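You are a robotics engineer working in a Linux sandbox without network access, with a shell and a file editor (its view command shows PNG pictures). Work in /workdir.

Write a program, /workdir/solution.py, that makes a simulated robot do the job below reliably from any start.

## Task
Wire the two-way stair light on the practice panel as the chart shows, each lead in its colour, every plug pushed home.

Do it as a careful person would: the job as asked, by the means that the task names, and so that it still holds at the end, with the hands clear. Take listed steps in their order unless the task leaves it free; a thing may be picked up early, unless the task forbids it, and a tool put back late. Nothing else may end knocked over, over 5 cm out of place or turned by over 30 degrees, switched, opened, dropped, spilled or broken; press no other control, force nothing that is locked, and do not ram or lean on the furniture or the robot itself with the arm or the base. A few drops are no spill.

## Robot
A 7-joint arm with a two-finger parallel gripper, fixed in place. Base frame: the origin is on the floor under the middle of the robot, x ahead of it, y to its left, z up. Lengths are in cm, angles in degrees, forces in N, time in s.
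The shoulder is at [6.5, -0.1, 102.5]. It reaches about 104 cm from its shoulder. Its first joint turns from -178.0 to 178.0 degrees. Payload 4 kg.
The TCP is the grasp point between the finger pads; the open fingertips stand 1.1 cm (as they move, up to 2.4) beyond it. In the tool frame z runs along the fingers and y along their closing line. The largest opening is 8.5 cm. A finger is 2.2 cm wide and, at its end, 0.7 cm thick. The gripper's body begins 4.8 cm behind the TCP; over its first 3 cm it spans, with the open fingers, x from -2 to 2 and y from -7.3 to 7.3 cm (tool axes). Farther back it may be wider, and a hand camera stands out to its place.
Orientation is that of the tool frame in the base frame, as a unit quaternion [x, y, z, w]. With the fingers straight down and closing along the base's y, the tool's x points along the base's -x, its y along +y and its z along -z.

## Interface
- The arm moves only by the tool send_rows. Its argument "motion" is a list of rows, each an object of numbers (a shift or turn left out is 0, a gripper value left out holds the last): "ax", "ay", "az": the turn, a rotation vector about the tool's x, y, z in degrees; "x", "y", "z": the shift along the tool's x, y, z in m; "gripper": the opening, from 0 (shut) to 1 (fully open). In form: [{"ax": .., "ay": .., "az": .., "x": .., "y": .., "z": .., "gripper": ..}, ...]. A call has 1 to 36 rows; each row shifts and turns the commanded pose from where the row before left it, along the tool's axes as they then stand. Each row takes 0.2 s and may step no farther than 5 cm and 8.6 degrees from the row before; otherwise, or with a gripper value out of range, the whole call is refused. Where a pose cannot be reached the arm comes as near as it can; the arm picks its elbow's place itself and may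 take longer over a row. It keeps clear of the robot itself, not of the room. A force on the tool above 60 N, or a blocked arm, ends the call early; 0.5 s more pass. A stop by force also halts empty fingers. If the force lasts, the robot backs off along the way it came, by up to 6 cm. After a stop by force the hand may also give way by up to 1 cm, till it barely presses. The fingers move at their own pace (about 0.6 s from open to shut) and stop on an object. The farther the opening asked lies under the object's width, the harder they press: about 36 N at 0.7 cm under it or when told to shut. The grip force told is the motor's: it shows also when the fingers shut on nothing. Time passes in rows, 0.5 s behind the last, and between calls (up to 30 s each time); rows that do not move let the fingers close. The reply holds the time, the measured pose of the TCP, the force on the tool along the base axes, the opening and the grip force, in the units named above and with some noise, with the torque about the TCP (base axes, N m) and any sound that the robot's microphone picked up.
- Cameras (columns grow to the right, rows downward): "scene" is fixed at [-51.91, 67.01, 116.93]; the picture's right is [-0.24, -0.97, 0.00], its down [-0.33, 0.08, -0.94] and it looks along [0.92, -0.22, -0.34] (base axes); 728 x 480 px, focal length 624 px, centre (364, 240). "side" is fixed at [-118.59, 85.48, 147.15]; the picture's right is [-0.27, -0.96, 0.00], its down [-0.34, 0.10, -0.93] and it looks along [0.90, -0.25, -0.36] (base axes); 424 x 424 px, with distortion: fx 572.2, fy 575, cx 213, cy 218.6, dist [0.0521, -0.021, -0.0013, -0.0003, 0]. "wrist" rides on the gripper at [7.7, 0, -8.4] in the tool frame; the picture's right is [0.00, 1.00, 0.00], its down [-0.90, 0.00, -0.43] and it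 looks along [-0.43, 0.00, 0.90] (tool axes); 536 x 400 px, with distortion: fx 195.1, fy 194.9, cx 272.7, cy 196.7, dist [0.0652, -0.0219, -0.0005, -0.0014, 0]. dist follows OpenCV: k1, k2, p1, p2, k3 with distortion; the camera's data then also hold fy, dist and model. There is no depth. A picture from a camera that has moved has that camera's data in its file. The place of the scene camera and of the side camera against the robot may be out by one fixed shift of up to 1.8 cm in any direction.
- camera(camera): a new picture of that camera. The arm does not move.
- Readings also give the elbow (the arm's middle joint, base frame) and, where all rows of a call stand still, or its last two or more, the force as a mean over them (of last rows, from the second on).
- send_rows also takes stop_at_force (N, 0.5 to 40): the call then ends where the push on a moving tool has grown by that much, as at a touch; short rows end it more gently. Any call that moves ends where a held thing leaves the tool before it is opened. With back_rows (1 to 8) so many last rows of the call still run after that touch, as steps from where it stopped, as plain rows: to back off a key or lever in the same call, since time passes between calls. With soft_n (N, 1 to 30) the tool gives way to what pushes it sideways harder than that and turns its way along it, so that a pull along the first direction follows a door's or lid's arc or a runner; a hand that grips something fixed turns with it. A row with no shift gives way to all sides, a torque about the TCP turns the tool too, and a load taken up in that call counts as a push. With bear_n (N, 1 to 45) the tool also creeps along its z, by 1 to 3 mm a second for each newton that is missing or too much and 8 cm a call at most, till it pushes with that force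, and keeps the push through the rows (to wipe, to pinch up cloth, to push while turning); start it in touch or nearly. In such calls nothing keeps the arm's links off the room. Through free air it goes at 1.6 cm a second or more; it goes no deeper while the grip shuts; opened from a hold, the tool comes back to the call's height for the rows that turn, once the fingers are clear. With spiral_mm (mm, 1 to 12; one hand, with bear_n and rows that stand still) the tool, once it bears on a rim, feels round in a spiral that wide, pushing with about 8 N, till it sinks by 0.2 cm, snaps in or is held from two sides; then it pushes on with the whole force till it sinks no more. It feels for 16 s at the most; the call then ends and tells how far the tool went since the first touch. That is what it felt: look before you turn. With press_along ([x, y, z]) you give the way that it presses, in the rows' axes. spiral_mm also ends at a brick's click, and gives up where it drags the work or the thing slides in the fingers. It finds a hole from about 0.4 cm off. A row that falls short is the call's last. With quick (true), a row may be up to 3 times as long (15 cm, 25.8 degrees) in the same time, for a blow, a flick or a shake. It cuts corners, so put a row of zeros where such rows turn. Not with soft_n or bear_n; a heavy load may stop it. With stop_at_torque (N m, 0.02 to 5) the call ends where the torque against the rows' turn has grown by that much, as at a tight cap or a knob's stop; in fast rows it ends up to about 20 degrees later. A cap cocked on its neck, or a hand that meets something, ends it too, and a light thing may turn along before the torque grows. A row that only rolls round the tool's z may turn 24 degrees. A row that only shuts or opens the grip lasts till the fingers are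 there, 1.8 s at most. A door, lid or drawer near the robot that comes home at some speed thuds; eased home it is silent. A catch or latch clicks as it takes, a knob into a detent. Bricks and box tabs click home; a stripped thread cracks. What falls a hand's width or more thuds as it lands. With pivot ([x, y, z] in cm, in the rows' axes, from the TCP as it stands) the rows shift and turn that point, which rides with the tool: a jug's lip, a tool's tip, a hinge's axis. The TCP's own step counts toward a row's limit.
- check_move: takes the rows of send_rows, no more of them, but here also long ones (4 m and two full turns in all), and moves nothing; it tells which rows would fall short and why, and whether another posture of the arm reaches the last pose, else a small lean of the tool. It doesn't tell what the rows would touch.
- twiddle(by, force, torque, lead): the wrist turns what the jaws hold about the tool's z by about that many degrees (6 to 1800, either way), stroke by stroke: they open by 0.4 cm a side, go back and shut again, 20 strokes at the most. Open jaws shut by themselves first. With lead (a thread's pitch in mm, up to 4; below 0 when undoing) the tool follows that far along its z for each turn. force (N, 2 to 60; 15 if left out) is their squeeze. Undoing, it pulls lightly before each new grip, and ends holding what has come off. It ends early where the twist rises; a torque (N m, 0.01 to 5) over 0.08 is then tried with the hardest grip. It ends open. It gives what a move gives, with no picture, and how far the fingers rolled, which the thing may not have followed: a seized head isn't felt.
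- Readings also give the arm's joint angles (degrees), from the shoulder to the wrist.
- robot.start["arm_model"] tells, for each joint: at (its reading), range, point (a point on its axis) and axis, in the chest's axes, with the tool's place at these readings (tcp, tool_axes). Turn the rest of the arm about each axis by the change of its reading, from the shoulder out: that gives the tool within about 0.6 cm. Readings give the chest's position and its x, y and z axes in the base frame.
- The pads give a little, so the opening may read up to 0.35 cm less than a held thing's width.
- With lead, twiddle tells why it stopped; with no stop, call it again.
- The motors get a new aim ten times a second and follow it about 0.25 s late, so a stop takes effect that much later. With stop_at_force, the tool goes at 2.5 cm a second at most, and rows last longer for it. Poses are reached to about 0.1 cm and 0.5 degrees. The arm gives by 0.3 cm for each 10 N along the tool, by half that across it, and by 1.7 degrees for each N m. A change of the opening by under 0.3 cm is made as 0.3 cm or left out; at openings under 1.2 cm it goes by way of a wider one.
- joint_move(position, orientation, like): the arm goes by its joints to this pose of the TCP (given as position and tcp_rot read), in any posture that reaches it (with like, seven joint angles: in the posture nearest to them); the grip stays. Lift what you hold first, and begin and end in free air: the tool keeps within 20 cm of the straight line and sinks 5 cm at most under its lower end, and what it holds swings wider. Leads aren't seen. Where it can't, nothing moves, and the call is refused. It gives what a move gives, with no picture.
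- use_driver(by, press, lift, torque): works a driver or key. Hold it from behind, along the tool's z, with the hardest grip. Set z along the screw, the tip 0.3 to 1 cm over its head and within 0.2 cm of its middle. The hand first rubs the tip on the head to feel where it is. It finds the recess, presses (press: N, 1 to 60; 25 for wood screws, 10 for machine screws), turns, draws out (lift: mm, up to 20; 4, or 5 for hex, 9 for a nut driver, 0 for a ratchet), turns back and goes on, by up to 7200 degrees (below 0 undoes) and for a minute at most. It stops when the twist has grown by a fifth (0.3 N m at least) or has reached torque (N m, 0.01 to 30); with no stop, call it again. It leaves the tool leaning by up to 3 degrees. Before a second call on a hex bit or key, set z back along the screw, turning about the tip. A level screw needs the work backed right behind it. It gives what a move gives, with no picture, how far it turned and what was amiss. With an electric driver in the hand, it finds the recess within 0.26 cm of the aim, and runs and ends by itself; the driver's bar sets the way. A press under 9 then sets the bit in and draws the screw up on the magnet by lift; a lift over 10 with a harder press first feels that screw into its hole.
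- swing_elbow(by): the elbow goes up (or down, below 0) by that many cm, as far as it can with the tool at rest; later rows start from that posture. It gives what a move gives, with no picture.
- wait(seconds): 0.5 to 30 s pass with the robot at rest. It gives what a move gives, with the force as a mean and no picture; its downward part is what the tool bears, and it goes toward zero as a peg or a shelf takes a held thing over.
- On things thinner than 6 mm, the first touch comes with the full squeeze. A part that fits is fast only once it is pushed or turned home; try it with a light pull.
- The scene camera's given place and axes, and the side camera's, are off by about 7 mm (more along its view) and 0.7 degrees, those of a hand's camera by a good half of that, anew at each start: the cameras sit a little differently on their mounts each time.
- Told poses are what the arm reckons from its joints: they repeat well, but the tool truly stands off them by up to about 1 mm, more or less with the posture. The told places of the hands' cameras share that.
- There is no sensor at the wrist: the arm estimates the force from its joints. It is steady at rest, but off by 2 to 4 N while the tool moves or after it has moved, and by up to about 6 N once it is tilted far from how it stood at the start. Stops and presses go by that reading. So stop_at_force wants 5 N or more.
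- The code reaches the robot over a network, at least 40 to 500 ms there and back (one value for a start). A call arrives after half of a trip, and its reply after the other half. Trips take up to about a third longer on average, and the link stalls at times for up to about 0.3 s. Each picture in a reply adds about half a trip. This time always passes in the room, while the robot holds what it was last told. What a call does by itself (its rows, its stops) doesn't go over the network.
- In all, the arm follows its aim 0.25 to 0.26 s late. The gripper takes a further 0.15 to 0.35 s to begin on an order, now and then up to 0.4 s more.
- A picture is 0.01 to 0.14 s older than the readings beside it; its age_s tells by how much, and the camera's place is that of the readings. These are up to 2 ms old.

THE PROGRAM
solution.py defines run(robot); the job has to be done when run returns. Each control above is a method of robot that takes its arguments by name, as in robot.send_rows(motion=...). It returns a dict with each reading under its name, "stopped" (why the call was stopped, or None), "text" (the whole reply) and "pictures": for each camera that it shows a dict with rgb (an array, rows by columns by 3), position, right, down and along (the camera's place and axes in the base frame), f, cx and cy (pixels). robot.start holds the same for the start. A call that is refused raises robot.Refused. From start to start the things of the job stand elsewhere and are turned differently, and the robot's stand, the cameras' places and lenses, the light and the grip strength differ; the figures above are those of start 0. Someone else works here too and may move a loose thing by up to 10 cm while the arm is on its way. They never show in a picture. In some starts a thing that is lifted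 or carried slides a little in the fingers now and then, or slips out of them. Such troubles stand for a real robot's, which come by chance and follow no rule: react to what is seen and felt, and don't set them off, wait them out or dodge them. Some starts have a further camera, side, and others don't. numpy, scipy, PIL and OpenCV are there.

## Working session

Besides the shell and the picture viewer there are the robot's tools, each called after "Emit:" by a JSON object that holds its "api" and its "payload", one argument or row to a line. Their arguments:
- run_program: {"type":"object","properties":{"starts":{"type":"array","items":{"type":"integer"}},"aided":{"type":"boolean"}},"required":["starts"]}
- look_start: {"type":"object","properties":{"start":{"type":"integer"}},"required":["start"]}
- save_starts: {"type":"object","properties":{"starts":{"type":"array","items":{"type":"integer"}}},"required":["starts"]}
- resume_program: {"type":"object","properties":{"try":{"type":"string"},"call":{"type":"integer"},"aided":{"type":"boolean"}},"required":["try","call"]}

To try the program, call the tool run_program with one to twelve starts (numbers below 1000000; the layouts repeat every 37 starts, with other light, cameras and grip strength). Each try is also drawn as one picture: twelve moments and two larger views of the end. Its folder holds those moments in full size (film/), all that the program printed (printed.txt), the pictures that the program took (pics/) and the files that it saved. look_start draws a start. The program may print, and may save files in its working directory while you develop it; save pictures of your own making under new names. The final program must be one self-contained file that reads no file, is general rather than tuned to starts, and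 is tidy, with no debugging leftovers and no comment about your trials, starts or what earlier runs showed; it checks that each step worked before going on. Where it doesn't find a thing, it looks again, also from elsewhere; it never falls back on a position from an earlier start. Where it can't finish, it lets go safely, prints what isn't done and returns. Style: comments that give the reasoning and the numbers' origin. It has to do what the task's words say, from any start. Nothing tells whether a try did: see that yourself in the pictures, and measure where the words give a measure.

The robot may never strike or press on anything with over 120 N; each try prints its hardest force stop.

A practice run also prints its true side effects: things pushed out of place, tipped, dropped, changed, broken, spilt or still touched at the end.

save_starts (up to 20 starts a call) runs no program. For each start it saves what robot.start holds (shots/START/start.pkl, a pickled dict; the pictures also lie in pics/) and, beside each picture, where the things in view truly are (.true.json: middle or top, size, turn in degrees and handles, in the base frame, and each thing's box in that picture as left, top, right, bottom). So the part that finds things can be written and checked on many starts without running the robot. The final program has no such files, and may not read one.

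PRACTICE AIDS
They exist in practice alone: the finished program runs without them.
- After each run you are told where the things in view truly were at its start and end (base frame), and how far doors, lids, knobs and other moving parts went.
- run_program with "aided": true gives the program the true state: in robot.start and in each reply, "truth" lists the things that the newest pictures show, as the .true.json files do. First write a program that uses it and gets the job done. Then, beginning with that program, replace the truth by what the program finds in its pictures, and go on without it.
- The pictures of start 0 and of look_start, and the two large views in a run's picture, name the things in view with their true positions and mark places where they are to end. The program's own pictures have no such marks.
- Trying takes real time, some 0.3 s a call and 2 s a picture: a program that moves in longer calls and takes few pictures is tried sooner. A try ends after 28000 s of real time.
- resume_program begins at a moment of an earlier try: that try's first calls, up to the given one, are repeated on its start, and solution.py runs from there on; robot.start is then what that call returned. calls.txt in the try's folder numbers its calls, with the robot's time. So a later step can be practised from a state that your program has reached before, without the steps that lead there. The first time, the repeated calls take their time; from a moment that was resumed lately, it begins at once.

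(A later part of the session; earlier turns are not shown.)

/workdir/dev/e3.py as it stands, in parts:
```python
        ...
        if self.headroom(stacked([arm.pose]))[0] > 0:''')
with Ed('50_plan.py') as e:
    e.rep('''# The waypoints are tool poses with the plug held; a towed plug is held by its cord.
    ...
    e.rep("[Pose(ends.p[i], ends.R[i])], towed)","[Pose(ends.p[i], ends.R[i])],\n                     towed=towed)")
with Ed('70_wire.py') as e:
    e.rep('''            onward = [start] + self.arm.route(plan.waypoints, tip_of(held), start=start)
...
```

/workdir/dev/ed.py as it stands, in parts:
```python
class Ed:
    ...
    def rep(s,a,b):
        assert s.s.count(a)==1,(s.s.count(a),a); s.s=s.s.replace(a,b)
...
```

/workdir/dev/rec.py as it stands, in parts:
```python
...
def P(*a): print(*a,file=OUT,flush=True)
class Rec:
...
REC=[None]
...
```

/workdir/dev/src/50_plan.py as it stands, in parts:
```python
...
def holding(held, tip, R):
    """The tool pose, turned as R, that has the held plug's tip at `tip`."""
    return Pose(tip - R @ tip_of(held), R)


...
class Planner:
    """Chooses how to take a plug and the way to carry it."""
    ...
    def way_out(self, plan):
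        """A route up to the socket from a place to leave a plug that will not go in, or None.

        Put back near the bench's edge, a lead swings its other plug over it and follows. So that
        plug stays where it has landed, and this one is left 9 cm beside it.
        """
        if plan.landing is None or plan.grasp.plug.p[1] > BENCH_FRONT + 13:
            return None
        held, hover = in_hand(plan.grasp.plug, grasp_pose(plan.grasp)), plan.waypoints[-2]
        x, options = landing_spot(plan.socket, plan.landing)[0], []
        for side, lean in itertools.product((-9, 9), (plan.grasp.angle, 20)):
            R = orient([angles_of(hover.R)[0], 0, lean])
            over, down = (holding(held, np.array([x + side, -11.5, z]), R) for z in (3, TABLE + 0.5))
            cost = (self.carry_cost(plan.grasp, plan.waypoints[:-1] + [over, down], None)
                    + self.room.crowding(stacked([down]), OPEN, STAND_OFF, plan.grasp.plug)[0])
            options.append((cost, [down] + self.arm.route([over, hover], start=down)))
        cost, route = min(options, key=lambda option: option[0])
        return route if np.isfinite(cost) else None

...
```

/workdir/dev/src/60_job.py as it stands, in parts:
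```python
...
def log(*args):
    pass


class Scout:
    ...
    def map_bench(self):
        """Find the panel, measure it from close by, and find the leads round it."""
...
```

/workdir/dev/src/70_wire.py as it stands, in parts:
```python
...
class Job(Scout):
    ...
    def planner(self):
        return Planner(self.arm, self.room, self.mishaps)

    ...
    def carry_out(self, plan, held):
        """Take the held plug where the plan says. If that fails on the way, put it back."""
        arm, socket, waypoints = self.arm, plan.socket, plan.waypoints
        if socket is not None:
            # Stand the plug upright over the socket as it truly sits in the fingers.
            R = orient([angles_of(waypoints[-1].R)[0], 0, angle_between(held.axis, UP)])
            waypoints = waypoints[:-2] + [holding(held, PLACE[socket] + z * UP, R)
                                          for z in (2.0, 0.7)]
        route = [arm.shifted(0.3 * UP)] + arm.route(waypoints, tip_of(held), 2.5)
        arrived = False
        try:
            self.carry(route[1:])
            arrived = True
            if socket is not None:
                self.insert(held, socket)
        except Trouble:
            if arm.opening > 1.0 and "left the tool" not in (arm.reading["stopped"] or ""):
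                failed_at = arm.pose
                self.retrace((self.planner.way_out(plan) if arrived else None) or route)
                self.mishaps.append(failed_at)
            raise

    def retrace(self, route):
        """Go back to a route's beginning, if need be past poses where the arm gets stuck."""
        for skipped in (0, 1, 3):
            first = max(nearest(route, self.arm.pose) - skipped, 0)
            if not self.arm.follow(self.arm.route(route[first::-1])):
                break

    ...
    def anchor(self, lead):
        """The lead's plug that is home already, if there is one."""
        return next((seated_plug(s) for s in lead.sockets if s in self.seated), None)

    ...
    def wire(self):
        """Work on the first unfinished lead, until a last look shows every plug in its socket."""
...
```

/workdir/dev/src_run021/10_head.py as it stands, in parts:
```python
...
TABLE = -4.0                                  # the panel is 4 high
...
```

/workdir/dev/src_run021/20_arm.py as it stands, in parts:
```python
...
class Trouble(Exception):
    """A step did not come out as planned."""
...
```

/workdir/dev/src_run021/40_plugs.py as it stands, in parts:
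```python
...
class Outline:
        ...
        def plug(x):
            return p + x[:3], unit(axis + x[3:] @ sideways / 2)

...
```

```bash
cd /workdir; cat dev/src/30_view.py; cat dev/src/40_plugs.py
```

```text
# ---------------------------------------------------------------- pictures
class View:
    """One picture with its camera."""

    def __init__(self, picture):
        self.rgb = picture["rgb"]
        self.focal = np.array([picture["f"], picture.get("fy", picture["f"])])
        self.centre = np.array([picture["cx"], picture["cy"]])
        self.dist = np.array(picture.get("dist", np.zeros(5)), float)
        axes = np.stack([picture["right"], picture["down"], picture["along"]], 1)
        squared = Rotation.from_matrix(axes).as_matrix()
        self.told = Pose(np.array(picture["position"], float), squared)
        self.p, self.R = self.told

    def place(self, mount, origin, axes):
        """Put the camera in the work frame, with its mount's error (shift, turn) taken out."""
        p, R = self.told
        self.p = (p + R @ mount[:3] - origin) @ axes
        self.R = axes.T @ R @ Rotation.from_rotvec(mount[3:], degrees=True).as_matrix()
        return self

    def project(self, points):
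        local = (points - self.p) @ self.R
        depth = np.maximum(local[..., 2], 1e-3)
        x, y = local[..., 0] / depth, local[..., 1] / depth
        k1, k2, p1, p2, _ = self.dist
        r2 = np.minimum(x * x + y * y, 3.2)    # the lens formula folds back beyond the corners
        gain = 1 + r2 * (k1 + k2 * r2)
        xy = np.clip(x * y, -2, 2)
        u = x * gain + 2 * p1 * xy + p2 * (r2 + 2 * np.minimum(x * x, r2))
        v = y * gain + 2 * p2 * xy + p1 * (r2 + 2 * np.minimum(y * y, r2))
        return np.stack([u, v], -1) * self.focal + self.centre

    def rays(self, pixels):
        flat = cv2.undistortPoints(((pixels - self.centre) / self.focal).reshape(-1, 1, 2),
                                   np.eye(3), self.dist).reshape(-1, 2)
        return unit(np.c_[flat, np.ones(len(flat))]) @ self.R.T

    def sample(self, image, points, outside=0.0):
        """The image's values where points show."""
        uv = np.clip(self.project(points), -9, 9999).astype(np.float32).reshape(-1, 2)
        padded = np.pad(uv, ((0, -len(uv) % 1024), (0, 0))).reshape(-1, 1024, 2)
        values = cv2.remap(image, padded, None, cv2.INTER_LINEAR, borderValue=outside)
        return values.reshape(-1, *image.shape[2:])[:len(uv)].reshape(
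            points.shape[:-1] + image.shape[2:])


def coloured_spots(view):
    """Middles and colours of the compact red, yellow and green spots in a picture."""
    image = cv2.GaussianBlur(view.rgb.astype(np.float32), (0, 0), 0.7)
    light = image.sum(2)
    white = np.median(image[light >= np.percentile(light, 97)], 0)
    r, g, b = (image / white).transpose(2, 0, 1)
    masks = {"red": (r - np.maximum(g, b) > 0.25 * r + 0.05) & (g - b < 0.4 * (r - b)),
             "yellow": (g - b > 0.22 * g + 0.04) & (r > 0.9 * g) & (g - b > 0.4 * (r - b)),
             "green": g - np.maximum(r, b) > 0.12 * g + 0.02}
    pixels, colours = [], []
    for colour, mask in masks.items():
        mask = cv2.morphologyEx(mask.astype(np.uint8), cv2.MORPH_CLOSE, np.ones((3, 3)))
        _, _, stats, middles = cv2.connectedComponentsWithStats(mask)
        for (_, _, width, height, area), middle in zip(stats[1:], middles[1:]):
            if 6 <= area < 900 and area > 0.4 * width * height:
                pixels.append(middle)
                colours.append(colour)
    return np.array(pixels).reshape(-1, 2), np.array(colours)


Match = namedtuple("Match", "score origin heading sockets pixels")
FOUND = 7         # a match counts from this many of the 12 coloured sockets on


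def match_panel(view):
    """Find the socket grid in one picture (base frame).

    Seen on any level plane under the camera the grid keeps its shape, and its scale tells the
    panel's height. The chart's copy of it leans, so it is distorted and does not match.
    """
    best = Match(0, None, None, None, None)
    pixels, colours = coloured_spots(view)
    if len(pixels) < 6:
        return best
    rays = view.rays(pixels)
    below = rays[:, 2] < -0.1
    pixels, colours, rays = pixels[below], colours[below], rays[below]
    spots = (rays[:, 0] + 1j * rays[:, 1]) / -rays[:, 2]
    grid = GRID[:, 0] + 1j * GRID[:, 1]
    same = GRID_COLOURS[:, None] == colours
    for a, b in itertools.combinations(range(len(grid)), 2):
        i, j = np.nonzero(same[a][:, None] & same[b] & ~np.eye(len(spots), dtype=bool))
        if abs(grid[a] - grid[b]) < 8 or not len(i):
            continue
        scale = (grid[b] - grid[a]) / (spots[j] - spots[i])
        seen = grid[a] + scale[:, None] * (spots - spots[i][:, None])
        miss = np.where(same, abs(seen[:, None] - grid[:, None]), 9)
        at_table_height = abs(view.p[2] - abs(scale) - 80) < 35
        scores = np.exp(-(miss.min(2) / 0.7) ** 2).sum(1) * at_table_height
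        k = scores.argmax()
        if scores[k] > best.score:
            offset = (spots[i[k]] - grid[a] / scale[k]) * abs(scale[k])
            found = miss[k].min(1) < 0.7
            best = Match(scores[k], view.p + [offset.real, offset.imag, -abs(scale[k])],
                         -np.degrees(np.angle(scale[k])), np.nonzero(found)[0],
                         pixels[miss[k].argmin(1)[found]])
    return best


def disc_middles(view):
    """Indices and exact pixels of the sockets whose discs show whole, from their rims."""
    darkest = cv2.GaussianBlur(view.rgb.min(2).astype(np.float32), (0, 0), 0.6)
    spokes = np.array([level(a) for a in np.arange(0, 360, 10)])
    radii = np.linspace(0.55, 1.55, 34)
    model = np.c_[np.ones(len(spokes)), spokes[:, :2]]
    indices, middles = [], []
    for index, middle in enumerate(GRID.copy()):
        for _ in range(3):
            values = view.sample(darkest, middle + spokes[:, None] * radii[:, None])
            rise = np.gradient(values, axis=1)
            near = abs(np.arange(len(radii)) - rise.argmax(1)[:, None]) < 7
            weight = np.maximum(rise - rise.max(1, keepdims=True) / 2, 0) * near + 1e-9
            rim = weight @ radii / weight.sum(1)
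            trust = np.ones(len(spokes))
            for _ in range(5):
                fit = np.linalg.lstsq(model * trust[:, None], rim * trust, rcond=None)[0]
                miss = abs(model @ fit - rim)
                trust = 1 / (1 + (miss / 0.05) ** 2)
            middle[:2] += np.clip(fit[1:], -0.4, 0.4)
        contrast = np.median(values[:, -6] - values[:, 3]) / (np.median(values[:, -6]) + 1)
        if abs(fit[0] - DISC) < 0.08 and np.mean(miss < 0.06) > 0.75 and contrast > 0.3:
            indices.append(index)
            middles.append(middle)
    return np.array(indices, int), view.project(np.array(middles).reshape(-1, 3))


def calibrate(views, origin, heading):
    """Fit the hand camera's mount error and the panel's place to the sockets in all views.

    Gives None if too few views show them, or if they disagree by over half a pixel.
    """
    def settle(x):
        for view in views:
            view.place(x[:6], x[6:9], turn("Z", x[9]))

    def misses(x, seen):
        settle(x)
        # The mount is told to be off by some 4 mm and 0.4 degrees.
        return np.concatenate([(view.project(GRID[which]) - pixels).ravel()
                               for view, (which, pixels) in zip(views, seen) if len(which)]
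                              + [x[:6] * 0.3])

    matches = [match_panel(view.place(np.zeros(6), np.zeros(3), np.eye(3))) for view in views]
    seen = [(m.sockets, m.pixels) if m.score >= FOUND else ([], []) for m in matches]
    x = np.r_[np.zeros(6), origin, heading]
    for _ in range(3):
        if sum(len(which) > 5 for which, _ in seen) < 3:
            return None
        x = least_squares(misses, x, args=(seen,), loss="soft_l1", f_scale=0.4).x
        error = np.median(abs(misses(x, seen)))
        seen = [disc_middles(view) for view in views]
    return (x[:6], x[6:9], x[9]) if error < 0.5 else None


def chart_pose(x, y, heading):
    """The middle of the chart's foot, and its axes: to the right, up the sheet, out of it."""
    return Pose(np.array([x, y, TABLE]), turn("ZX", [heading, 90 - CHART_LEAN]))


def find_chart(views):
    """Slide and turn the chart behind the panel till its coloured dots fall on their colours."""
    places = np.mgrid[-24:24:0.7, 8:36:0.7].reshape(2, -1).T
    feet = np.c_[places, np.full(len(places), TABLE)]
    headings = np.arange(-36, 37, 2)
    scores = np.zeros((len(headings), len(places)))
    for view in views:
        r, g, b = cv2.GaussianBlur(view.rgb.astype(np.float32), (0, 0), 1.5).transpose(2, 0, 1)
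        for colour, tint in (("red", r - g), ("yellow", g - b), ("green", 2 * (g - r))):
            tint = np.clip(tint / (r + g + b + 30), 0, 0.15)
            dots = CHART_DOTS[GRID_COLOURS == colour]
            for score, heading in zip(scores, headings):
                offsets = dots @ chart_pose(0, 0, heading).R[:, :2].T
                score += view.sample(tint, feet + offsets[:, None]).sum(0)
    i, j = np.unravel_index(scores.argmax(), scores.shape)
    return chart_pose(*places[j], headings[i])


def chart_distance(chart, points):
    """Distance from the chart, taken as solid behind its sheet to cover its prop."""
    half, height = CHART_SIZE[0] / 2, CHART_SIZE[1]
    return box_distance((points - chart.p) @ chart.R, [-half, -8, -14], [half, height, 0])


def solid_distance(points):
    """Distance from the table and the panel."""
    return np.minimum(points[..., 2] - TABLE, box_distance(points, *PANEL))


def sphere_distance(points, spheres):
    """Distance from the nearest of some spheres (x, y, z, radius)."""
    gaps = np.linalg.norm(points[..., None, :] - spheres[:, :3], axis=-1) - spheres[:, 3]
    return gaps.min(-1)


# ---------------------------------------------------------------- plugs and cords
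Plug = namedtuple("Plug", "colour p axis quality")     # axis points toward the pin


class Sight(View):
    """A placed picture of the hand camera, sorted into the leads' four colours.

    For each colour, `share` is how much of a pixel it covers, `known` is 0 where the picture
    cannot tell (own fingers, a like-coloured background, a lead of another colour in the way)
    and `inside` is the signed distance, in pixels, from the colour's outline.
    """

    def analyse(self, chart):
        height, width = self.rgb.shape[:2]
        columns, rows = np.meshgrid(np.arange(width, dtype=float), np.arange(height, dtype=float))
        rays = self.rays(np.c_[columns.ravel(), rows.ravel()]).reshape(height, width, 3)
        self.pixel_rays = rays.astype(np.float32)
        # The fingertips begin at row 216, and the linkages fall away to both sides.
        clear = rows < 212 + 0.6 * np.maximum(abs(columns - self.centre[0]) - 50, 0)

        slabs = (PANEL[:, None, None] - self.p) / np.where(rays == 0, 1e-9, rays)
        enter, leave = slabs.min(0).max(-1), slabs.max(0).min(-1)
        on_panel = (enter < leave) & (enter > 0)
        to_table = (TABLE - self.p[2]) / np.minimum(rays[..., 2], -1e-3)
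        self.range = np.where(on_panel, enter, to_table).astype(np.float32)
        hit = self.p + rays * self.range[..., None]
        on_top = on_panel & (hit[..., 2] > -0.02)
        eye, slopes = (self.p - chart.p) @ chart.R, rays @ chart.R
        sheet = eye - slopes * eye[2] / np.minimum(slopes[..., 2:], -1e-3)
        on_chart = ~on_panel & (abs(sheet[..., 0]) < CHART_SIZE[0] / 2) & (sheet[..., 1] > 0)
        clear &= ~on_chart
        self.reach = self.range * clear
        on_table = ~on_panel & (abs(hit[..., 0]) < 48) & (abs(hit[..., 1] + 3) < 16)

        # Exposure and cast change, so colours count against the table's grey; the panel's
        # white is 1.75 times that.
        image = cv2.GaussianBlur(self.rgb.astype(np.float32), (0, 0), 0.6)
        plain = np.r_[image[on_table & clear], image[on_top & clear] / [1.75, 1.75, 1.63]]
        image /= np.median(plain if len(plain) > 500 else image[clear], 0).astype(np.float32)
        r, g, b = image.transpose(2, 0, 1)
        # Against that grey, (r - g, g - b) is (0.89, 0.03) for red, (0.26, 0.94) for yellow and
        # (-0.5, 0.4) for green. Each mix below is 1 for its colour and 0 for the other two.
        u, v = r - g, g - b - 0.1 * on_top.astype(np.float32)
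        strength = {"red": (u - 0.28 * abs(v)) / 0.88,
                    "yellow": np.minimum(v / 0.94, (v + 0.8 * u) / 1.15),
                    "green": np.minimum(0.28 * v - u, 3 * v + 0.2) / 0.61}
        self.share = {}
        for colour, value in strength.items():
            # Weighing the colour against the background's grey that is left makes shade drop out.
            value = np.maximum(value - 0.1, 0)
            grey = np.maximum(image.min(2) - 0.4 * value - 0.03, 0.02) / np.where(on_top, 1.6, 1.0)
            share = value / (value + grey)
            self.share[colour] = np.clip((share - 0.15) / 0.65, 0, 1, dtype=np.float32)
        coloured = np.maximum.reduce(list(self.share.values()))
        # Brass is a faint yellow, (0.15, 0.25); so are the blurred fringes of yellow and green.
        fringe = np.maximum(strength["yellow"], strength["green"] + 0.2)
        fringe = cv2.dilate(fringe, np.ones((5, 5)))
        self.brass = (np.clip(np.minimum(v / 0.15 - 0.2, u / 0.05 + 0.3), 0, 1)
                      * np.clip((0.75 - fringe) / 0.25, 0, 1))
        # Black plastic is 0.35 of the grey, shadows are 0.55 or more. The closing fills the
        # glint on a plug's upper face.
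        around = cv2.morphologyEx(image.min(2), cv2.MORPH_CLOSE, np.ones((25, 25)))
        limit = 0.75 * np.clip(around, 0.8, np.where(on_top, 1.6, 1.0)).astype(np.float32)
        black = np.clip((limit - image.max(2)) / (limit - 0.4), 0, 1)
        self.share["black"] = cv2.morphologyEx(
            black * np.clip(1 - 3 * coloured, 0, 1), cv2.MORPH_CLOSE,
            cv2.getStructuringElement(cv2.MORPH_ELLIPSE, (5, 5)))

        gaps = np.linalg.norm(hit[on_top][:, None, :2] - GRID[:, :2], axis=-1)
        discs = {}
        for colour in COLOURS:
            discs[colour] = np.zeros_like(on_top)
            discs[colour][on_top] = gaps[:, GRID_COLOURS == colour].min(1, initial=9) < DISC + 0.25
        # Dark by themselves: the panel's sides, its row of fittings, and the floor.
        dark = (on_panel & (~on_top | (hit[..., 1] > 5.8))) | (around < 0.6)
        discs["black"] |= cv2.dilate(dark.astype(np.uint8), np.ones((5, 5))) > 0
        leads = {c: cv2.dilate(np.uint8((self.share[c] > 0.5) & ~discs[c]), np.ones((3, 3)))
                 for c in COLOURS}
        self.known, self.inside = {}, {}
        for colour, share in self.share.items():
            hidden = np.any([leads[c] for c in COLOURS if c != colour], 0) & (share < 0.5)
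            known = clear & ~discs[colour] & ~hidden
            mask = ((share > 0.33) | ~known).astype(np.uint8)    # blur makes cords faint
            inward = cv2.distanceTransform(mask, cv2.DIST_L2, 3)
            outward = cv2.distanceTransform(1 - (mask & known), cv2.DIST_L2, 3)
            self.known[colour] = known.astype(np.float32)
            self.inside[colour] = np.where(mask & known, inward - 0.8, 0.2 - outward)
        return self

    def shows(self, points):
        """Whether points lie in the picture, in front of the fingers, the panel and the table."""
        return np.linalg.norm(points - self.p, axis=-1) < self.sample(self.reach, points) + 0.5

    def depth_in(self, colour, points):
        """How deep (cm) points lie in the colour's outline, and whether the picture can tell."""
        distance = np.linalg.norm(points - self.p, axis=-1)
        inside, known, reach = np.moveaxis(self.sample(
            np.dstack([self.inside[colour], self.known[colour], self.range]), points), -1, 0)
        return inside * distance / self.focal[0], (known > 0.5) & (distance < reach + 0.5)


def depths(sights, colour, points):
    return map(np.array, zip(*(sight.depth_in(colour, points) for sight in sights)))


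def carve(sights, colour, low, high):
    """Cells of 0.4 cm that show in this colour from all sides, and how thick the thing is there."""
    cells = np.mgrid[tuple(slice(a, b, 1.6) for a, b in zip(low, high))].reshape(3, -1).T
    halves = np.array(list(itertools.product((-0.25, 0.25), repeat=3)))
    for size in (1.6, 0.8, 0.4):
        if size < 1.6:
            cells = (cells[:, None] + 2 * size * halves).reshape(-1, 3)
        cells = cells[(box_distance(cells, *PANEL) > 0.2 - size / 2) & (cells[:, 2] > TABLE)]
        if not len(cells):
            return cells, np.zeros(0), np.zeros(0, int)
        depth, known = depths(sights, colour, cells)
        agree = np.sum(known & (depth > 0.1 - 0.8 * size), 0)
        # One of many views may be blocked by something unforeseen, such as the lamp.
        keep = (agree >= 2) & (known.sum(0) - agree <= agree // 3)
        cells, depth, known, agree = cells[keep], depth[:, keep], known[:, keep], agree[keep]
    thickness = np.sum(known * np.clip(depth, -0.1, 0.6), 0) / (known.sum(0) + 0.3)
    return cells, thickness, np.where(known.sum(0) == agree, agree, 0)


def lumps(cells, thickness, views, colour):
    """Carved cells, merged into lumps of 0.8 cm: x, y, z, weight and the colour's number."""
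    # Two views alone leave ghosts where their rays cross; those count for less.
    weight = np.where(thickness > 0.3, 0.06, 0.03) * np.interp(views, [0, 2, 3], [0.2, 0.25, 1])
    lump = np.unique(np.floor(cells / 0.8), axis=0, return_inverse=True)[1].ravel()
    total = np.bincount(lump, weight)
    middles = np.array([np.bincount(lump, weight * c) for c in cells.T]).T / total[:, None]
    return np.c_[middles, total, np.full(len(total), COLOURS.index(colour))][total > 0.02]


def ways_along(cord, start, ends):
    """The lengths of the ways through a cord's cells from one point to others; 99 for none."""
    nodes = cKDTree(np.concatenate([[start], ends, np.unique(np.round(cord / 0.6), axis=0) * 0.6]))
    graph = nodes.sparse_distance_matrix(nodes, 4.0, output_type="coo_matrix")
    graph.data += 4 * np.maximum(graph.data - 1.1, 0)         # gaps in the cord cost extra
    return np.minimum(dijkstra(graph, indices=0)[1:1 + len(ends)], 99)


class Outline:
    """The pixels round one place in all sights, to lay a plug's outline over."""

    # From, to and radius of body, sleeve, the cord's first straight stretch, and pin, as they
    # look through the lens: blur rounds the body's front and fills the step behind it.
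    PARTS = ((-2.0, 1.1, BODY_R), (-3.0, -2.0, 0.45), (-4.0, -3.0, 0.25), (1.1, TIP, 0.2))

    def __init__(self, sights, colour, place):
        self.colour, parts = colour, []
        # A yellow cord, blurred, looks like brass, so yellow plugs go by their shape alone.
        self.pin = 0.0 if colour == "yellow" else 0.7
        for index, sight in enumerate(sights):
            distance = np.linalg.norm(place - sight.p)
            size = distance / sight.focal[0]
            near = sight.pixel_rays @ np.float32(unit(place - sight.p)) > np.cos(5 / distance)
            near &= (sight.known[colour] > 0) & (sight.range > distance - 2.5)
            # Only pixels on or beside the plug can steer the fit; the rest are thinned out.
            close = (sight.inside[colour] * size > -0.5) | (sight.brass > 0.2)
            sparse = np.zeros_like(near)
            sparse[::2, ::2] = True
            near &= close | sparse
            n = near.sum()
            parts.append((sight.pixel_rays[near], np.tile(sight.p, (n, 1)),
                          np.c_[sight.share[colour][near], sight.brass[near]], np.full(n, size),
                          np.where(close[near], size, 2 * size), np.full(n, index)))
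        self.rays, self.eyes, self.shown, self.size, self.side, self.sight = map(
            np.concatenate, zip(*parts))
        self.eyes -= self.rays * np.sum((self.eyes - place) * self.rays, 1, keepdims=True)
        self.moments = np.cross(self.eyes, self.rays)

    def beyond(self, p, axis):
        """How far each pixel's ray passes outside the plastic and outside the pin."""
        sine = self.rays @ axis
        cosine = np.sqrt(np.maximum(1 - sine * sine, 1e-6))
        across = abs(self.moments @ axis - self.rays @ np.cross(axis, p)) / cosine
        offset = self.eyes - p
        along = (offset @ axis - sine * np.einsum("ij,ij->i", offset, self.rays)) / cosine
        flat, gaps = np.maximum(abs(sine), 0.15), []
        for rear, front, radius in self.PARTS:
            # A cylinder shows as a band with half an ellipse at each end.
            past = abs(along - (rear + front) / 2 * cosine) - (front - rear) / 2 * cosine
            x = np.maximum(past, 0) / flat
            rim = np.sqrt(x * x + across * across) + 1e-9
            end = (rim - radius) * rim / np.sqrt((x / flat) ** 2 + across * across + 1e-12)
            gaps.append(np.where(past > 0, end, np.maximum(across - radius, past - radius * flat)))
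        return np.min(gaps[:3], 0), gaps[3]

    def cover(self, p, axis):
        plastic, pin = (0.5 - 0.5 * np.tanh(gap / self.size) for gap in self.beyond(p, axis))
        return np.c_[plastic, self.pin * pin * (1 - plastic)]

    def gain(self, p, axis):
        """The area that the plug explains, less the area it wrongly claims."""
        cover = self.cover(p, axis)
        return self.side ** 2 @ (cover * (2 * self.shown - cover)) @ [1, 3]

    def fit(self, p, axis, rounds=14, height=None):
        sideways = np.linalg.svd(axis[None])[2][1:]

        def plug(x):
            return p + x[:3], unit(axis + x[3:] @ sideways / 2)

        def misses(x):
            at, toward = plug(x - 1)
            flat = [] if height is None else [20 * (at[2] - height), 40 * toward[2]]
            return np.r_[((self.cover(at, toward) - self.shown) * self.side[:, None]).ravel(),
                         5 * sunk(at, toward), 0.03 * (x - 1), flat]

        # The solver sizes its first steps by the start values, so those are ones, not zeros.
        best = least_squares(misses, np.ones(5), diff_step=0.01, max_nfev=rounds, xtol=2e-3)
        return plug(best.x - 1)

    def settle(self, p, axis):
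        """Fit closely; a plug that may as well lie flat on the table or the panel does so."""
        free = self.fit(p, axis)
        height = LYING + (TABLE if free[0][2] < -1 else 0)
        if abs(free[0][2] - height) < 0.6 and abs(free[1][2]) < 0.3:
            flat = self.fit(*free, height=height)
            if self.gain(*flat) > 0.94 * self.gain(*free):
                return flat
        return free

    def judge(self, p, axis, others=()):
        """A plug fills its outline in at least two views, has a pin, and is bare round about.

        Pixels that other plugs explain do not count: rays to two real plugs also cross in the air.
        """
        cover, area = self.cover(p, axis), self.side ** 2
        for other in others:
            if np.linalg.norm(other.p - p) < 15:
                area = area * (np.minimum(*self.beyond(other.p, other.axis)) > 0.15)
        if np.sum(np.bincount(self.sight, area * cover[:, 0] * self.shown[:, 0], 1) > 1.3) < 2:
            return Plug(self.colour, p, axis, 0.0)
        filled, pin = (area @ (cover * self.shown) + [0, 0.05]) / (area @ cover ** 2 + [0, 0.1])
        margin = area * (abs(self.beyond(p, axis)[0] - 0.5) < 0.2)
        spill = margin @ self.shown[:, 0] / (margin.sum() + 1e-9)
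        return Plug(self.colour, p, axis, min(filled, 1) - spill + 0.4 * min(pin, 0.6) - 0.24)


def sunk(p, axis):
    """How deep a plug's tip, body and sleeve would lie in the table or the panel."""
    points = p[..., None, :] + axis[..., None, :] * np.array([TIP, FRONT, REAR, SLEEVE])[:, None]
    radius = np.array([0.1, 0.6, 0.6, 0.3]) * np.linalg.norm(axis[..., None, :2], axis=-1)
    depth = np.maximum(radius - solid_distance(points), 0)
    # A pin may stand in a socket.
    over = np.linalg.norm(points[..., 0, None, :2] - GRID[:, :2], axis=-1).min(-1) < 0.6
    depth[..., 0] *= ~over
    return depth


def sphere(n):
    """n directions, evenly spread (the sunflower pattern)."""
    z = np.linspace(-1, 1, n)
    around = np.arange(n) * np.pi * (3 - np.sqrt(5))
    return np.c_[np.sqrt(1 - z * z)[:, None] * np.c_[np.cos(around), np.sin(around)], z]


def plug_at(sights, colour, place):
    """The pixels round a thick spot, and the plug (middle, axis) that best explains them."""
    axes = sphere(400)
    steps = np.arange(-4.8, 4.9, 0.4)
    depth, known = depths(sights, colour, place + axes[:, None] * steps[:, None])
    scores, shifts = [], np.arange(-1.2, 1.7, 0.4)
    for shift in shifts:
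        s = steps - shift
        # Thick along the body, thin along the cord, and nothing beyond the pin.
        want = np.interp(s, [REAR - 0.3, REAR + 0.6, FRONT - 0.6, FRONT], [0.25, 0.6, 0.6, 0.0])
        fits = np.where(s < FRONT, np.minimum(depth - want, 0), 0.4 * np.minimum(-depth, 0))
        fits = np.where(known, np.maximum(fits, -0.6), -0.1) * (abs(s + 0.3) < 3.6)
        scores.append(fits.sum((0, 2)) - 3 * np.maximum(
            sunk(place + shift * axes, axes).max(1) - 0.3, 0) * len(sights))
    scores = np.array(scores)
    outline, guesses = Outline(sights, colour, place), []
    for _ in range(3):
        i, j = np.unravel_index(scores.argmax(), scores.shape)
        guesses.append(outline.fit(place + shifts[i] * axes[j], axes[j], 7))
        scores[:, axes @ axes[j] > 0.75] = -1e9
    p, axis = max(guesses, key=lambda guess: outline.gain(*guess))
    both_ways = (p, axis), outline.fit(p + (FRONT + REAR) * axis, -axis, 7)
    return outline, outline.settle(*max(both_ways, key=lambda guess: outline.gain(*guess)))


def along_plug(plug, stations):
    return plug.p + np.multiply.outer(stations, plug.axis)


def missing(sights, plug):
    """Whether two sights or more, and no fewer than see it, look straight through a plug."""
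    depth, known = depths(sights, plug.colour, along_plug(plug, np.linspace(-1.5, 0.3, 7)))
    seen, through = (np.sum(known & test, 1) > 3 for test in (depth > 0.15, depth < 0))
    return through.sum() >= max(2, seen.sum())


def height_over_home(sights, socket):
    """How far a red or yellow plug stands out of its socket; 0 if the sights cannot tell.

    The gauge is the near edge of the body's rear face, which is lit from above: at home that
    step in brightness lies 2.84 over the panel. Views steeper than 52 degrees blur it.
    """
    colour, heights, found = SOCKETS[socket][2], np.arange(-0.55, 0.8, 0.05), []
    for sight in sights:
        toward = unit(sight.p - PLACE[socket] - 3 * UP)
        near = unit(toward * [1, 1, 0])
        strip = (PLACE[socket] + BODY_R * near + np.multiply.outer(2.84 + heights, UP)[:, None]
                 + np.multiply.outer(np.linspace(-0.2, 0.2, 9), np.cross(near, UP)))
        light = np.convolve(sight.sample(sight.rgb, strip).max(2).mean(1), [1, 2, 1], "valid") + 1
        step = (light[2:] - light[:-2]) / light[1:-1]
        in_view = sight.sample(sight.share[colour] * sight.known[colour], strip[2:-4]).min() > 0.6
        if in_view and toward[2] < np.sin(np.radians(52)) and step.max() > 0.03:
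            found.append(heights[2 + step.argmax()])
    return np.median(found) if len(found) > 2 else 0.0


def true_colour(sights, plug):
    """Whether a plug shows in its own colour; one of another colour could hide a mere cord."""
    def votes(colour):
        depth, known = depths(sights, colour, along_plug(plug, np.linspace(-1.2, 0.6, 5)))
        return np.sum(known & (depth > 0.3))

    return votes(plug.colour) >= max(map(votes, COLOURS))


def handles(sights, plug, cord):
    """Straight stretches of cord a few cm behind a plug, each in the form of a Plug."""
    spots = cord[abs(np.linalg.norm(cord - plug.p, axis=1) - 6) < 2.5]
    if not len(spots):
        return []
    axes = sphere(200)[100:]
    lines = spots[:, None, None] + axes[:, None] * np.linspace(-1, 1, 5)[:, None]
    depth, known = depths(sights, plug.colour, lines)
    # Only a thin line, seen from its side, tells where a cord is; before a plug any ghost shows.
    fits = np.where(known, np.interp(depth, [-0.2, 0.1, 0.25, 0.4], [-2, 1, 1, 0]), 0).mean(3)
    end_on = unit(plug.p - np.array([sight.p for sight in sights])) @ axes.T
    fits = np.sum(fits * np.sqrt(1 - end_on ** 2)[:, None], 0)
    found = []
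    for i in np.argsort(-fits.max(1)):
        if fits[i].max() > 1.8 and all(np.linalg.norm(spots[i] - h.p) > 1 for h in found):
            found.append(plug._replace(p=spots[i], axis=axes[fits[i].argmax()]))
    ways = ways_along(cord, plug.p, np.reshape([handle.p for handle in found], (-1, 3)))
    return [handle for handle, way in zip(found, ways) if way < 15]


def find_plugs(sights, colour, cells, thickness, fixed=()):
    """All plugs of a colour among carved cells, but for those known to be fixed in sockets."""
    body = np.linspace(REAR, FRONT, 7)

    def away_from(plug, points, gap):
        return np.linalg.norm(points[:, None] - along_plug(plug, body), axis=-1).min(1) > gap

    spots = cells[np.argsort(-thickness)][:np.sum(thickness > 0.3)]
    spots = spots[(solid_distance(spots) > 0.3) & (sphere_distance(spots, FITTINGS) > 0.3)]
    for plug in fixed:
        spots = spots[away_from(plug, spots, 1.1)]
    guesses = []
    while len(spots) and len(guesses) < 20:
        outline, pose = plug_at(sights, colour, spots[0])
        spots = spots[np.linalg.norm(spots - spots[0], axis=1) > 1.3]
        guesses.append((outline, pose))
        plug = outline.judge(*pose)
        if plug.quality > 0.8:
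            spots = spots[away_from(plug, spots, 1.4)]
    plugs = list(fixed)
    for outline, pose in sorted(guesses, key=lambda guess: -guess[0].gain(*guess[1])):
        plug = outline.judge(*pose, plugs)
        if (plug.quality > 0.55 and true_colour(sights, plug)
                and all(away_from(other, plug.p[None], 0.9)[0] for other in plugs)):
            plugs.append(plug)
    return plugs[len(fixed):]
```

```bash
cd /workdir/dev; cat > e4.py <<'E'
from ed import Ed
with Ed('50_plan.py') as e:
    e.rep("""            over, down = (holding(held, np.array([x + side, -11.5, z]), R) for z in (3, TABLE + 0.5))
""","""            over, down = (holding(held, np.r_[x + side, -11.5, z], R) for z in (3, TABLE + 0.5))
""")
with Ed('70_wire.py') as e:
    e.rep("""            if arm.opening > 1.0 and "left the tool" not in (arm.reading["stopped"] or ""):
                failed_at = arm.pose
                self.retrace((self.planner.way_out(plan) if arrived else None) or route)
                self.mishaps.append(failed_at)
            raise
""","""            failed_at = arm.pose
            if arm.opening > 1.0 and "left the tool" not in (arm.reading["stopped"] or ""):
                self.retrace((self.planner.way_out(plan) if arrived else None) or route)
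            self.mishaps.append(failed_at)
            raise
""")
E
python e4.py; awk 'length>100{print FILENAME": "FNR}' src/*.py
cp resume.py resume_squeeze.py
cat > resume.py <<'E'
def run(robot):
    REC[0]=rb=Rec(robot); job=Job(rb); arm=job.arm
    job.map_bench()
    job.leads=job.leads[2:5]
    job.inspect=lambda *a:[]
    job.gauge=lambda lead:None
    _insert=job.insert; done=set()
    def insert(held,socket):
        lead=next(l for l in job.leads if socket in l.sockets)
        if job.anchor(lead) is None and lead.sockets not in done:
            done.add(lead.sockets); log('FORCED FAIL'); raise Trouble('forced')
        return _insert(held,socket)
    job.insert=insert
    _wo=Planner.way_out
    def way_out(self,plan):
        r=_wo(self,plan); log('way_out',plan.grasp.plug.p,None if r is None else r[0].p); return r
    Planner.way_out=way_out
    try: job.wire()
    except Exception: P(traceback.format_exc()); print('CRASH')
    print(job.seated)
E
sh /workdir/build.sh dev/resume.py; ls /workdir/runs | tail -3; grep -h "plan" /workdir/runs/021*/out.txt | head -3; ls /workdir/runs/021* | head
```

```text
021_start6
021_start7
021_start9
@50 142s plan c12.6 r[-36.  -13.5  -3.3][ 0.29 -0.96  0.  ] q0.89 a72 d0.5 m0 pick[107.  -0. -18.] -> supply L [-16.2   2.6   4.5] [50.  0. 72.] n7
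@96 236s plan c2.9 r[-7.8 -9.3 -2. ][-0.14 -0.71 -0.69] q0.98 a64 d1.1 m0 pick[79.  0. 18.] -> fuse IN [-7.7  2.7  4.8] [80. -0. 64.] n5
@149 329s plan c7.0 r[36.2 -2.9 -3.3][-0.26 -0.97  0.  ] q0.89 a120 d0.5 m0 pick[75.  0. 30.] -> None [ 35.8 -11.9  -1. ] [75.  0. 30.] n4
/workdir/runs/021_start0:
calls.txt
film
film.png
look037.pkl
look050.pkl
look084.pkl
look096.pkl
look130.pkl
look149.pkl
```

Emit:
{"api": "run_program", "payload": {
  "starts": [21,58,43,46,50,37]
}}

```text
start 21: the program ran to its end; ended at 708 s after 325 calls; force stops 0; side effects: none; picture: runs/022_start21/film.png
truly, at the start (base frame, cm): red patch lead middle [40.4, 68.9, 74.3]; red patch plug middle [31.6, 68.9, 74.6], turned -78.0 degrees; red patch plug middle [32.4, 65.0, 74.6], turned -78.0 degrees; red patch lead middle [33.7, 79.7, 74.3]; red patch plug middle [25.4, 76.6, 74.6], turned -57.0 degrees; red patch plug middle [27.6, 73.3, 74.6], turned -57.0 degrees; red patch lead middle [75.0, 18.0, 74.3]; red patch plug middle [70.7, 10.2, 74.6], turned -16.0 degrees; red patch plug middle [74.6, 9.2, 74.6], turned -16.0 degrees; yellow patch lead middle [26.7, 46.3, 74.3]; yellow patch plug middle [33.0, 41.0, 74.6], turned 64.0 degrees; yellow patch plug middle [34.8, 44.6, 74.6], turned 64.0 degrees; yellow patch lead middle [49.4, 23.4, 74.3]; yellow patch plug middle [44.5, 30.2, 74.6], turned -130.0 degrees; yellow patch plug middle [41.9, 27.1, 74.6], turned -130.0 degrees; black patch lead middle [31.5, 65.0, 74.5]
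truly, at the end (base frame, cm): red patch lead middle [40.4, 68.9, 74.3]; red patch plug middle [31.6, 68.9, 74.6], turned -78.0 degrees; red patch plug middle [32.4, 65.0, 74.6], turned -78.0 degrees; red patch lead middle [33.7, 79.7, 74.3]; red patch plug middle [25.4, 76.6, 74.6], turned -57.0 degrees; red patch plug middle [27.6, 73.3, 74.6], turned -57.0 degrees; red patch lead middle [54.6, 44.8, 87.2]; red patch plug middle [49.9, 45.5, 79.3], turned -104.0 degrees; red patch plug middle [58.1, 43.3, 79.2], turned -119.0 degrees; yellow patch lead middle [54.2, 34.0, 86.3]; yellow patch plug middle [52.2, 37.3, 79.2], turned 179.0 degrees; yellow patch plug middle [57.4, 32.1, 79.2], turned 164.0 degrees; yellow patch lead middle [59.0, 39.3, 86.6]; yellow patch plug middle [55.2, 40.3, 79.2], turned -51.0 degrees; yellow patch plug middle [60.4, 35.1, 79.2], turned -37.0 degrees; black patch lead middle [31.5, 65.0, 74.5]
switch A C to fuse OUT: forced
switch A 1 to switch B 1: forced
switch A 2 to switch B 2: forced
['switch A C', 'fuse OUT', 'switch B 1', 'switch A 1', 'switch B 2', 'switch A 2']

start 58: the program ran to its end; ended at 658 s after 323 calls; force stops 0; side effects: none; picture: runs/022_start58/film.png
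truly, at the start (base frame, cm): red patch lead middle [40.4, 68.9, 74.3]; red patch plug middle [31.6, 68.9, 74.6], turned -78.0 degrees; red patch plug middle [32.4, 65.0, 74.6], turned -78.0 degrees; red patch lead middle [33.7, 79.7, 74.3]; red patch plug middle [25.4, 76.6, 74.6], turned -57.0 degrees; red patch plug middle [27.6, 73.3, 74.6], turned -57.0 degrees; red patch lead middle [75.0, 18.0, 74.3]; red patch plug middle [70.7, 10.2, 74.6], turned -16.0 degrees; red patch plug middle [74.6, 9.2, 74.6], turned -16.0 degrees; yellow patch lead middle [26.7, 46.3, 74.3]; yellow patch plug middle [33.0, 41.0, 74.6], turned 64.0 degrees; yellow patch plug middle [34.8, 44.6, 74.6], turned 64.0 degrees; yellow patch lead middle [49.4, 23.4, 74.3]; yellow patch plug middle [44.5, 30.2, 74.6], turned -130.0 degrees; yellow patch plug middle [41.9, 27.1, 74.6], turned -130.0 degrees; black patch lead middle [31.5, 65.0, 74.5]
truly, at the end (base frame, cm): red patch lead middle [40.4, 68.9, 74.3]; red patch plug middle [31.6, 68.9, 74.6], turned -78.0 degrees; red patch plug middle [32.4, 65.0, 74.6], turned -78.0 degrees; red patch lead middle [33.7, 79.7, 74.3]; red patch plug middle [25.4, 76.6, 74.6], turned -57.0 degrees; red patch plug middle [27.6, 73.3, 74.6], turned -57.0 degrees; red patch lead middle [54.6, 44.7, 87.2]; red patch plug middle [49.9, 45.5, 79.2], turned -104.0 degrees; red patch plug middle [58.1, 43.3, 79.2], turned -120.0 degrees; yellow patch lead middle [58.7, 39.4, 86.6]; yellow patch plug middle [55.2, 40.3, 79.2], turned -42.0 degrees; yellow patch plug middle [60.4, 35.1, 79.2], turned -4.0 degrees; yellow patch lead middle [55.7, 35.3, 86.3]; yellow patch plug middle [57.4, 32.1, 79.2], turned -87.0 degrees; yellow patch plug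 middle [52.2, 37.3, 79.2], turned -32.0 degrees; black patch lead middle [31.5, 65.0, 74.5]
switch A C to fuse OUT: forced
switch A 1 to switch B 1: forced
switch A 2 to switch B 2: forced
['switch A C', 'fuse OUT', 'switch B 1', 'switch A 1', 'switch B 2', 'switch A 2']

start 43: the program ran to its end; ended at 772 s after 349 calls; force stops 0; side effects: none; picture: runs/022_start43/film.png
truly, at the start (base frame, cm): red patch lead middle [53.1, 25.0, 74.3]; red patch plug middle [46.3, 30.7, 74.6], turned -117.0 degrees; red patch plug middle [44.5, 27.1, 74.6], turned -117.0 degrees; red patch lead middle [44.8, 39.8, 74.3]; red patch plug middle [36.0, 38.9, 74.6], turned -71.0 degrees; red patch plug middle [37.3, 35.1, 74.6], turned -71.0 degrees; red patch lead middle [51.8, -38.8, 74.3]; red patch plug middle [42.9, -39.1, 74.6], turned -70.0 degrees; red patch plug middle [44.2, -42.9, 74.6], turned -70.0 degrees; yellow patch lead middle [37.3, 9.2, 74.3]; yellow patch plug middle [35.9, 1.0, 74.6], turned 4.0 degrees; yellow patch plug middle [39.9, 1.3, 74.6], turned 4.0 degrees; yellow patch lead middle [43.0, -18.7, 74.3]; yellow patch plug middle [41.2, -10.4, 74.6], turned -145.0 degrees; yellow patch plug middle [37.9, -12.7, 74.6], turned -145.0 degrees; black patch lead middle [61.1, 18.2, 74.3]
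truly, at the end (base frame, cm): red patch lead middle [53.1, 25.0, 74.3]; red patch plug middle [46.3, 30.7, 74.6], turned -117.0 degrees; red patch plug middle [44.5, 27.1, 74.6], turned -117.0 degrees; red patch lead middle [56.7, 0.2, 85.2]; red patch plug middle [56.7, -5.5, 79.2], turned -10.0 degrees; red patch plug middle [52.5, 1.9, 79.2], turned -45.0 degrees; red patch lead middle [51.8, -38.8, 74.3]; red patch plug middle [42.9, -39.1, 74.6], turned -70.0 degrees; red patch plug middle [44.2, -42.9, 74.6], turned -70.0 degrees; yellow patch lead middle [49.0, -9.2, 86.5]; yellow patch plug middle [48.3, -5.5, 79.2], turned 124.0 degrees; yellow patch plug middle [48.3, -12.9, 79.2], turned 163.0 degrees; yellow patch lead middle [56.0, -9.0, 84.8]; yellow patch plug middle [52.5, -5.5, 79.2], turned -40.0 degrees; yellow patch plug middle [52.5, -12.9, 79.2], turned -25.0 degrees; black patch lead middle [61.1, 18.2, 74.3]
switch A C to fuse OUT: forced
switch A 1 to switch B 1: forced
switch A 2 to switch B 2: forced
['switch A C', 'fuse OUT', 'switch A 1', 'switch B 1', 'switch B 2', 'switch A 2']

start 46: the program ran to its end; ended at 794 s after 392 calls; force stops 0; side effects: none; picture: runs/022_start46/film.png
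truly, at the start (base frame, cm): red patch lead middle [23.3, 54.8, 74.4]; red patch plug middle [19.9, 47.0, 74.7], turned -10.0 degrees; red patch plug middle [22.9, 45.8, 74.6], turned -13.0 degrees; red patch lead middle [17.9, 56.6, 74.6]; red patch plug middle [9.8, 58.2, 74.9], turned 71.0 degrees; red patch plug middle [9.5, 55.9, 74.7], turned 101.0 degrees; red patch lead middle [79.3, 8.9, 74.3]; red patch plug middle [71.3, 5.4, 74.6], turned -54.0 degrees; red patch plug middle [73.2, 2.7, 74.6], turned -57.0 degrees; yellow patch lead middle [27.9, 24.1, 74.3]; yellow patch plug middle [31.3, 16.6, 74.6], turned 39.0 degrees; yellow patch plug middle [34.5, 19.1, 74.6], turned 39.0 degrees; yellow patch lead middle [47.2, 8.2, 74.3]; yellow patch plug middle [41.9, 14.6, 74.6], turned -126.0 degrees; yellow patch plug middle [39.5, 11.4, 74.6], turned -126.0 degrees; black patch lead middle [29.4, 42.4, 74.3]
truly, at the end (base frame, cm): red patch lead middle [47.3, 32.8, 86.8]; red patch plug middle [42.9, 31.4, 79.2], turned -15.0 degrees; red patch plug middle [51.0, 29.1, 79.2], turned 3.0 degrees; red patch lead middle [16.0, 47.0, 74.3]; red patch plug middle [11.3, 54.4, 74.7], turned -133.0 degrees; red patch plug middle [9.4, 52.5, 74.7], turned -145.0 degrees; red patch lead middle [79.3, 8.9, 74.3]; red patch plug middle [71.3, 5.4, 74.6], turned -54.0 degrees; red patch plug middle [73.2, 2.7, 74.6], turned -57.0 degrees; yellow patch lead middle [50.0, 23.0, 86.8]; yellow patch plug middle [48.1, 26.2, 79.2], turned -47.0 degrees; yellow patch plug middle [53.3, 20.9, 79.2], turned 18.0 degrees; yellow patch lead middle [48.7, 21.5, 86.2]; yellow patch plug middle [50.3, 18.0, 79.2], turned -57.0 degrees; yellow patch plug middle [45.1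, 23.2, 79.2], turned -13.0 degrees; black patch lead middle [29.4, 42.4, 74.3]
switch A C to fuse OUT: forced
switch A 1 to switch B 1: forced
switch A 1 to switch B 1: something is caught under the plug
switch A 2 to switch B 2: forced
['switch A C', 'fuse OUT', 'switch B 1', 'switch A 1', 'switch B 2', 'switch A 2']

start 50: the program ran to its end; ended at 748 s after 346 calls; force stops 0; side effects: none; picture: runs/022_start50/film.png
truly, at the start (base frame, cm): red patch lead middle [26.4, 67.4, 74.3]; red patch plug middle [17.6, 66.7, 74.6], turned -73.0 degrees; red patch plug middle [18.8, 62.9, 74.6], turned -73.0 degrees; red patch lead middle [12.4, 64.0, 74.3]; red patch plug middle [6.3, 57.8, 74.6], turned -34.0 degrees; red patch plug middle [9.6, 55.6, 74.6], turned -34.0 degrees; red patch lead middle [79.6, 20.4, 74.3]; red patch plug middle [70.8, 21.0, 74.6], turned -81.0 degrees; red patch plug middle [71.4, 17.1, 74.6], turned -81.0 degrees; yellow patch lead middle [19.8, 38.1, 74.3]; yellow patch plug middle [25.2, 31.9, 74.6], turned 55.0 degrees; yellow patch plug middle [27.5, 35.2, 74.6], turned 55.0 degrees; yellow patch lead middle [40.8, 24.8, 74.3]; yellow patch plug middle [34.9, 30.7, 74.6], turned -121.0 degrees; yellow patch plug middle [32.9, 27.3, 74.6], turned -121.0 degrees; black patch lead middle [20.8, 61.6, 74.7]
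truly, at the end (base frame, cm): red patch lead middle [26.4, 67.4, 74.3]; red patch plug middle [17.6, 66.7, 74.7], turned -73.0 degrees; red patch plug middle [18.8, 62.9, 74.6], turned -73.0 degrees; red patch lead middle [40.9, 41.2, 85.2]; red patch plug middle [44.0, 43.3, 79.2], turned -102.0 degrees; red patch plug middle [35.8, 45.5, 79.2], turned -39.0 degrees; red patch lead middle [79.6, 20.4, 74.3]; red patch plug middle [70.8, 21.0, 74.6], turned -81.0 degrees; red patch plug middle [71.4, 17.1, 74.6], turned -81.0 degrees; yellow patch lead middle [41.7, 35.0, 86.2]; yellow patch plug middle [38.1, 37.3, 79.2], turned -112.0 degrees; yellow patch plug middle [43.3, 32.1, 79.2], turned -109.0 degrees; yellow patch lead middle [45.3, 36.9, 82.2]; yellow patch plug middle [41.0, 40.3, 79.2], turned -63.0 degrees; yellow patch plug middle [46.2, 35.1, 79.2], turned -110.0 degrees; black patch lead middle [20.8, 61.6, 74.7]
switch A C to fuse OUT: forced
switch A 1 to switch B 1: forced
switch A 1 to switch B 1: something is caught under the plug
switch A 2 to switch B 2: forced
['switch A C', 'fuse OUT', 'switch B 1', 'switch A 1', 'switch B 2', 'switch A 2']

start 37: the program ran to its end; ended at 609 s after 329 calls; force stops 0; side effects: none; picture: runs/022_start37/film.png
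truly, at the start (base frame, cm): red patch lead middle [15.4, 66.3, 74.3]; red patch plug middle [9.6, 59.7, 74.6], turned -28.0 degrees; red patch plug middle [13.1, 57.8, 74.6], turned -28.0 degrees; red patch lead middle [18.3, 78.5, 74.3]; red patch plug middle [9.5, 78.6, 74.6], turned -78.0 degrees; red patch plug middle [10.3, 74.7, 74.6], turned -78.0 degrees; red patch lead middle [74.5, 22.4, 74.3]; red patch plug middle [66.0, 19.7, 74.6], turned -60.0 degrees; red patch plug middle [68.0, 16.3, 74.6], turned -60.0 degrees; yellow patch lead middle [16.4, 48.6, 74.3]; yellow patch plug middle [23.5, 44.2, 74.6], turned 72.0 degrees; yellow patch plug middle [24.7, 48.0, 74.6], turned 72.0 degrees; yellow patch lead middle [35.9, 30.6, 74.3]; yellow patch plug middle [32.6, 38.2, 74.6], turned -143.0 degrees; yellow patch plug middle [29.5, 35.8, 74.6], turned -143.0 degrees; black patch lead middle [30.8, 68.4, 74.3]
truly, at the end (base frame, cm): red patch lead middle [44.5, 50.6, 86.5]; red patch plug middle [39.3, 49.1, 79.2], turned -36.0 degrees; red patch plug middle [47.5, 46.8, 79.2], turned -56.0 degrees; red patch lead middle [18.3, 78.5, 74.3]; red patch plug middle [9.5, 78.6, 74.6], turned -78.0 degrees; red patch plug middle [10.3, 74.7, 74.6], turned -78.0 degrees; red patch lead middle [74.5, 22.4, 74.3]; red patch plug middle [66.0, 19.7, 74.6], turned -60.0 degrees; red patch plug middle [68.0, 16.3, 74.6], turned -60.0 degrees; yellow patch lead middle [43.6, 36.9, 86.9]; yellow patch plug middle [46.8, 35.7, 79.2], turned 145.0 degrees; yellow patch plug middle [41.6, 40.9, 79.2], turned 152.0 degrees; yellow patch lead middle [48.9, 43.6, 85.9]; yellow patch plug middle [44.5, 43.8, 79.2], turned -25.0 degrees; yellow patch plug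 middle [49.8, 38.6, 79.2], turned -34.0 degrees; black patch lead middle [30.8, 68.4, 74.3]
switch A C to fuse OUT: forced
switch A 1 to switch B 1: forced
switch A 2 to switch B 2: forced
['switch A C', 'fuse OUT', 'switch B 1', 'switch A 1', 'switch A 2', 'switch B 2']
```

```bash
cd /workdir; grep -h "way_out\|recheck\|travel stopped" runs/022*/out.txt | cut -c1-150; for r in runs/022*; do echo $r $(grep -c "plan" $r/out.txt); done
```

```text
@65 108s way_out [ 32.24 -10.27  -3.33] [ 2.17 -9.92  0.51]
@169 345s way_out [ -0.01 -18.7   -3.33] [  9.   -10.19   0.94]
@263 522s way_out [-17.34 -11.37  -3.33] [ 10.38 -13.14   0.6 ]
@59 88s way_out [-32.14 -12.32  -3.33] [-16.11  -9.84   0.51]
@71 104s travel stopped stopped in row 8: the arm was blocked (arm near the robot's body); the commanded pose is now the measured one
@161 268s way_out [ -4.46 -12.22  -3.33] [ -8.34 -10.36   0.94]
@262 440s way_out [-16.96 -10.98  -3.33] [-10.   -10.66   0.94]
@68 114s way_out [-40.61 -15.18  -3.33] [-15.73 -10.94   1.29]
@174 306s way_out [  7.15 -14.57  -3.33] [ 17.47 -13.35   0.6 ]
@275 493s way_out [ -6.64 -13.28  -3.33] [ 10.63 -12.86   0.29]
@62 97s way_out [-31.7   -3.93  -3.33] None
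@156 284s way_out [ -4.57 -14.68  -3.33] [  8.16 -10.5    0.94]
@224 403s way_out [  3.66 -11.94  -2.19] None
@318 580s way_out [  3.95 -12.22  -3.33] [ 10.14 -10.84   0.94]
@373 689s recheck failed True
@61 104s way_out [-36.94 -12.18  -3.33] [-17.46 -13.34   0.29]
@159 299s way_out [  3.46 -14.96  -3.33] [ 17.78 -13.14   0.6 ]
@222 425s way_out [10.69 -9.84 -0.92] None
@281 576s way_out [ -5.85 -13.19  -3.33] [ 10.64 -12.88   0.6 ]
@68 110s way_out [ 32.28 -10.3   -3.33] [ 2.17 -9.92  0.51]
@165 291s way_out [-17.37 -11.36  -3.33] [ 10.07 -13.35   0.6 ]
@258 466s way_out [ -0.34 -14.77  -3.33] [-10.38 -13.14   0.6 ]
runs/022_start21 9
runs/022_start37 9
runs/022_start43 9
runs/022_start46 11
runs/022_start50 10
runs/022_start58 9
```

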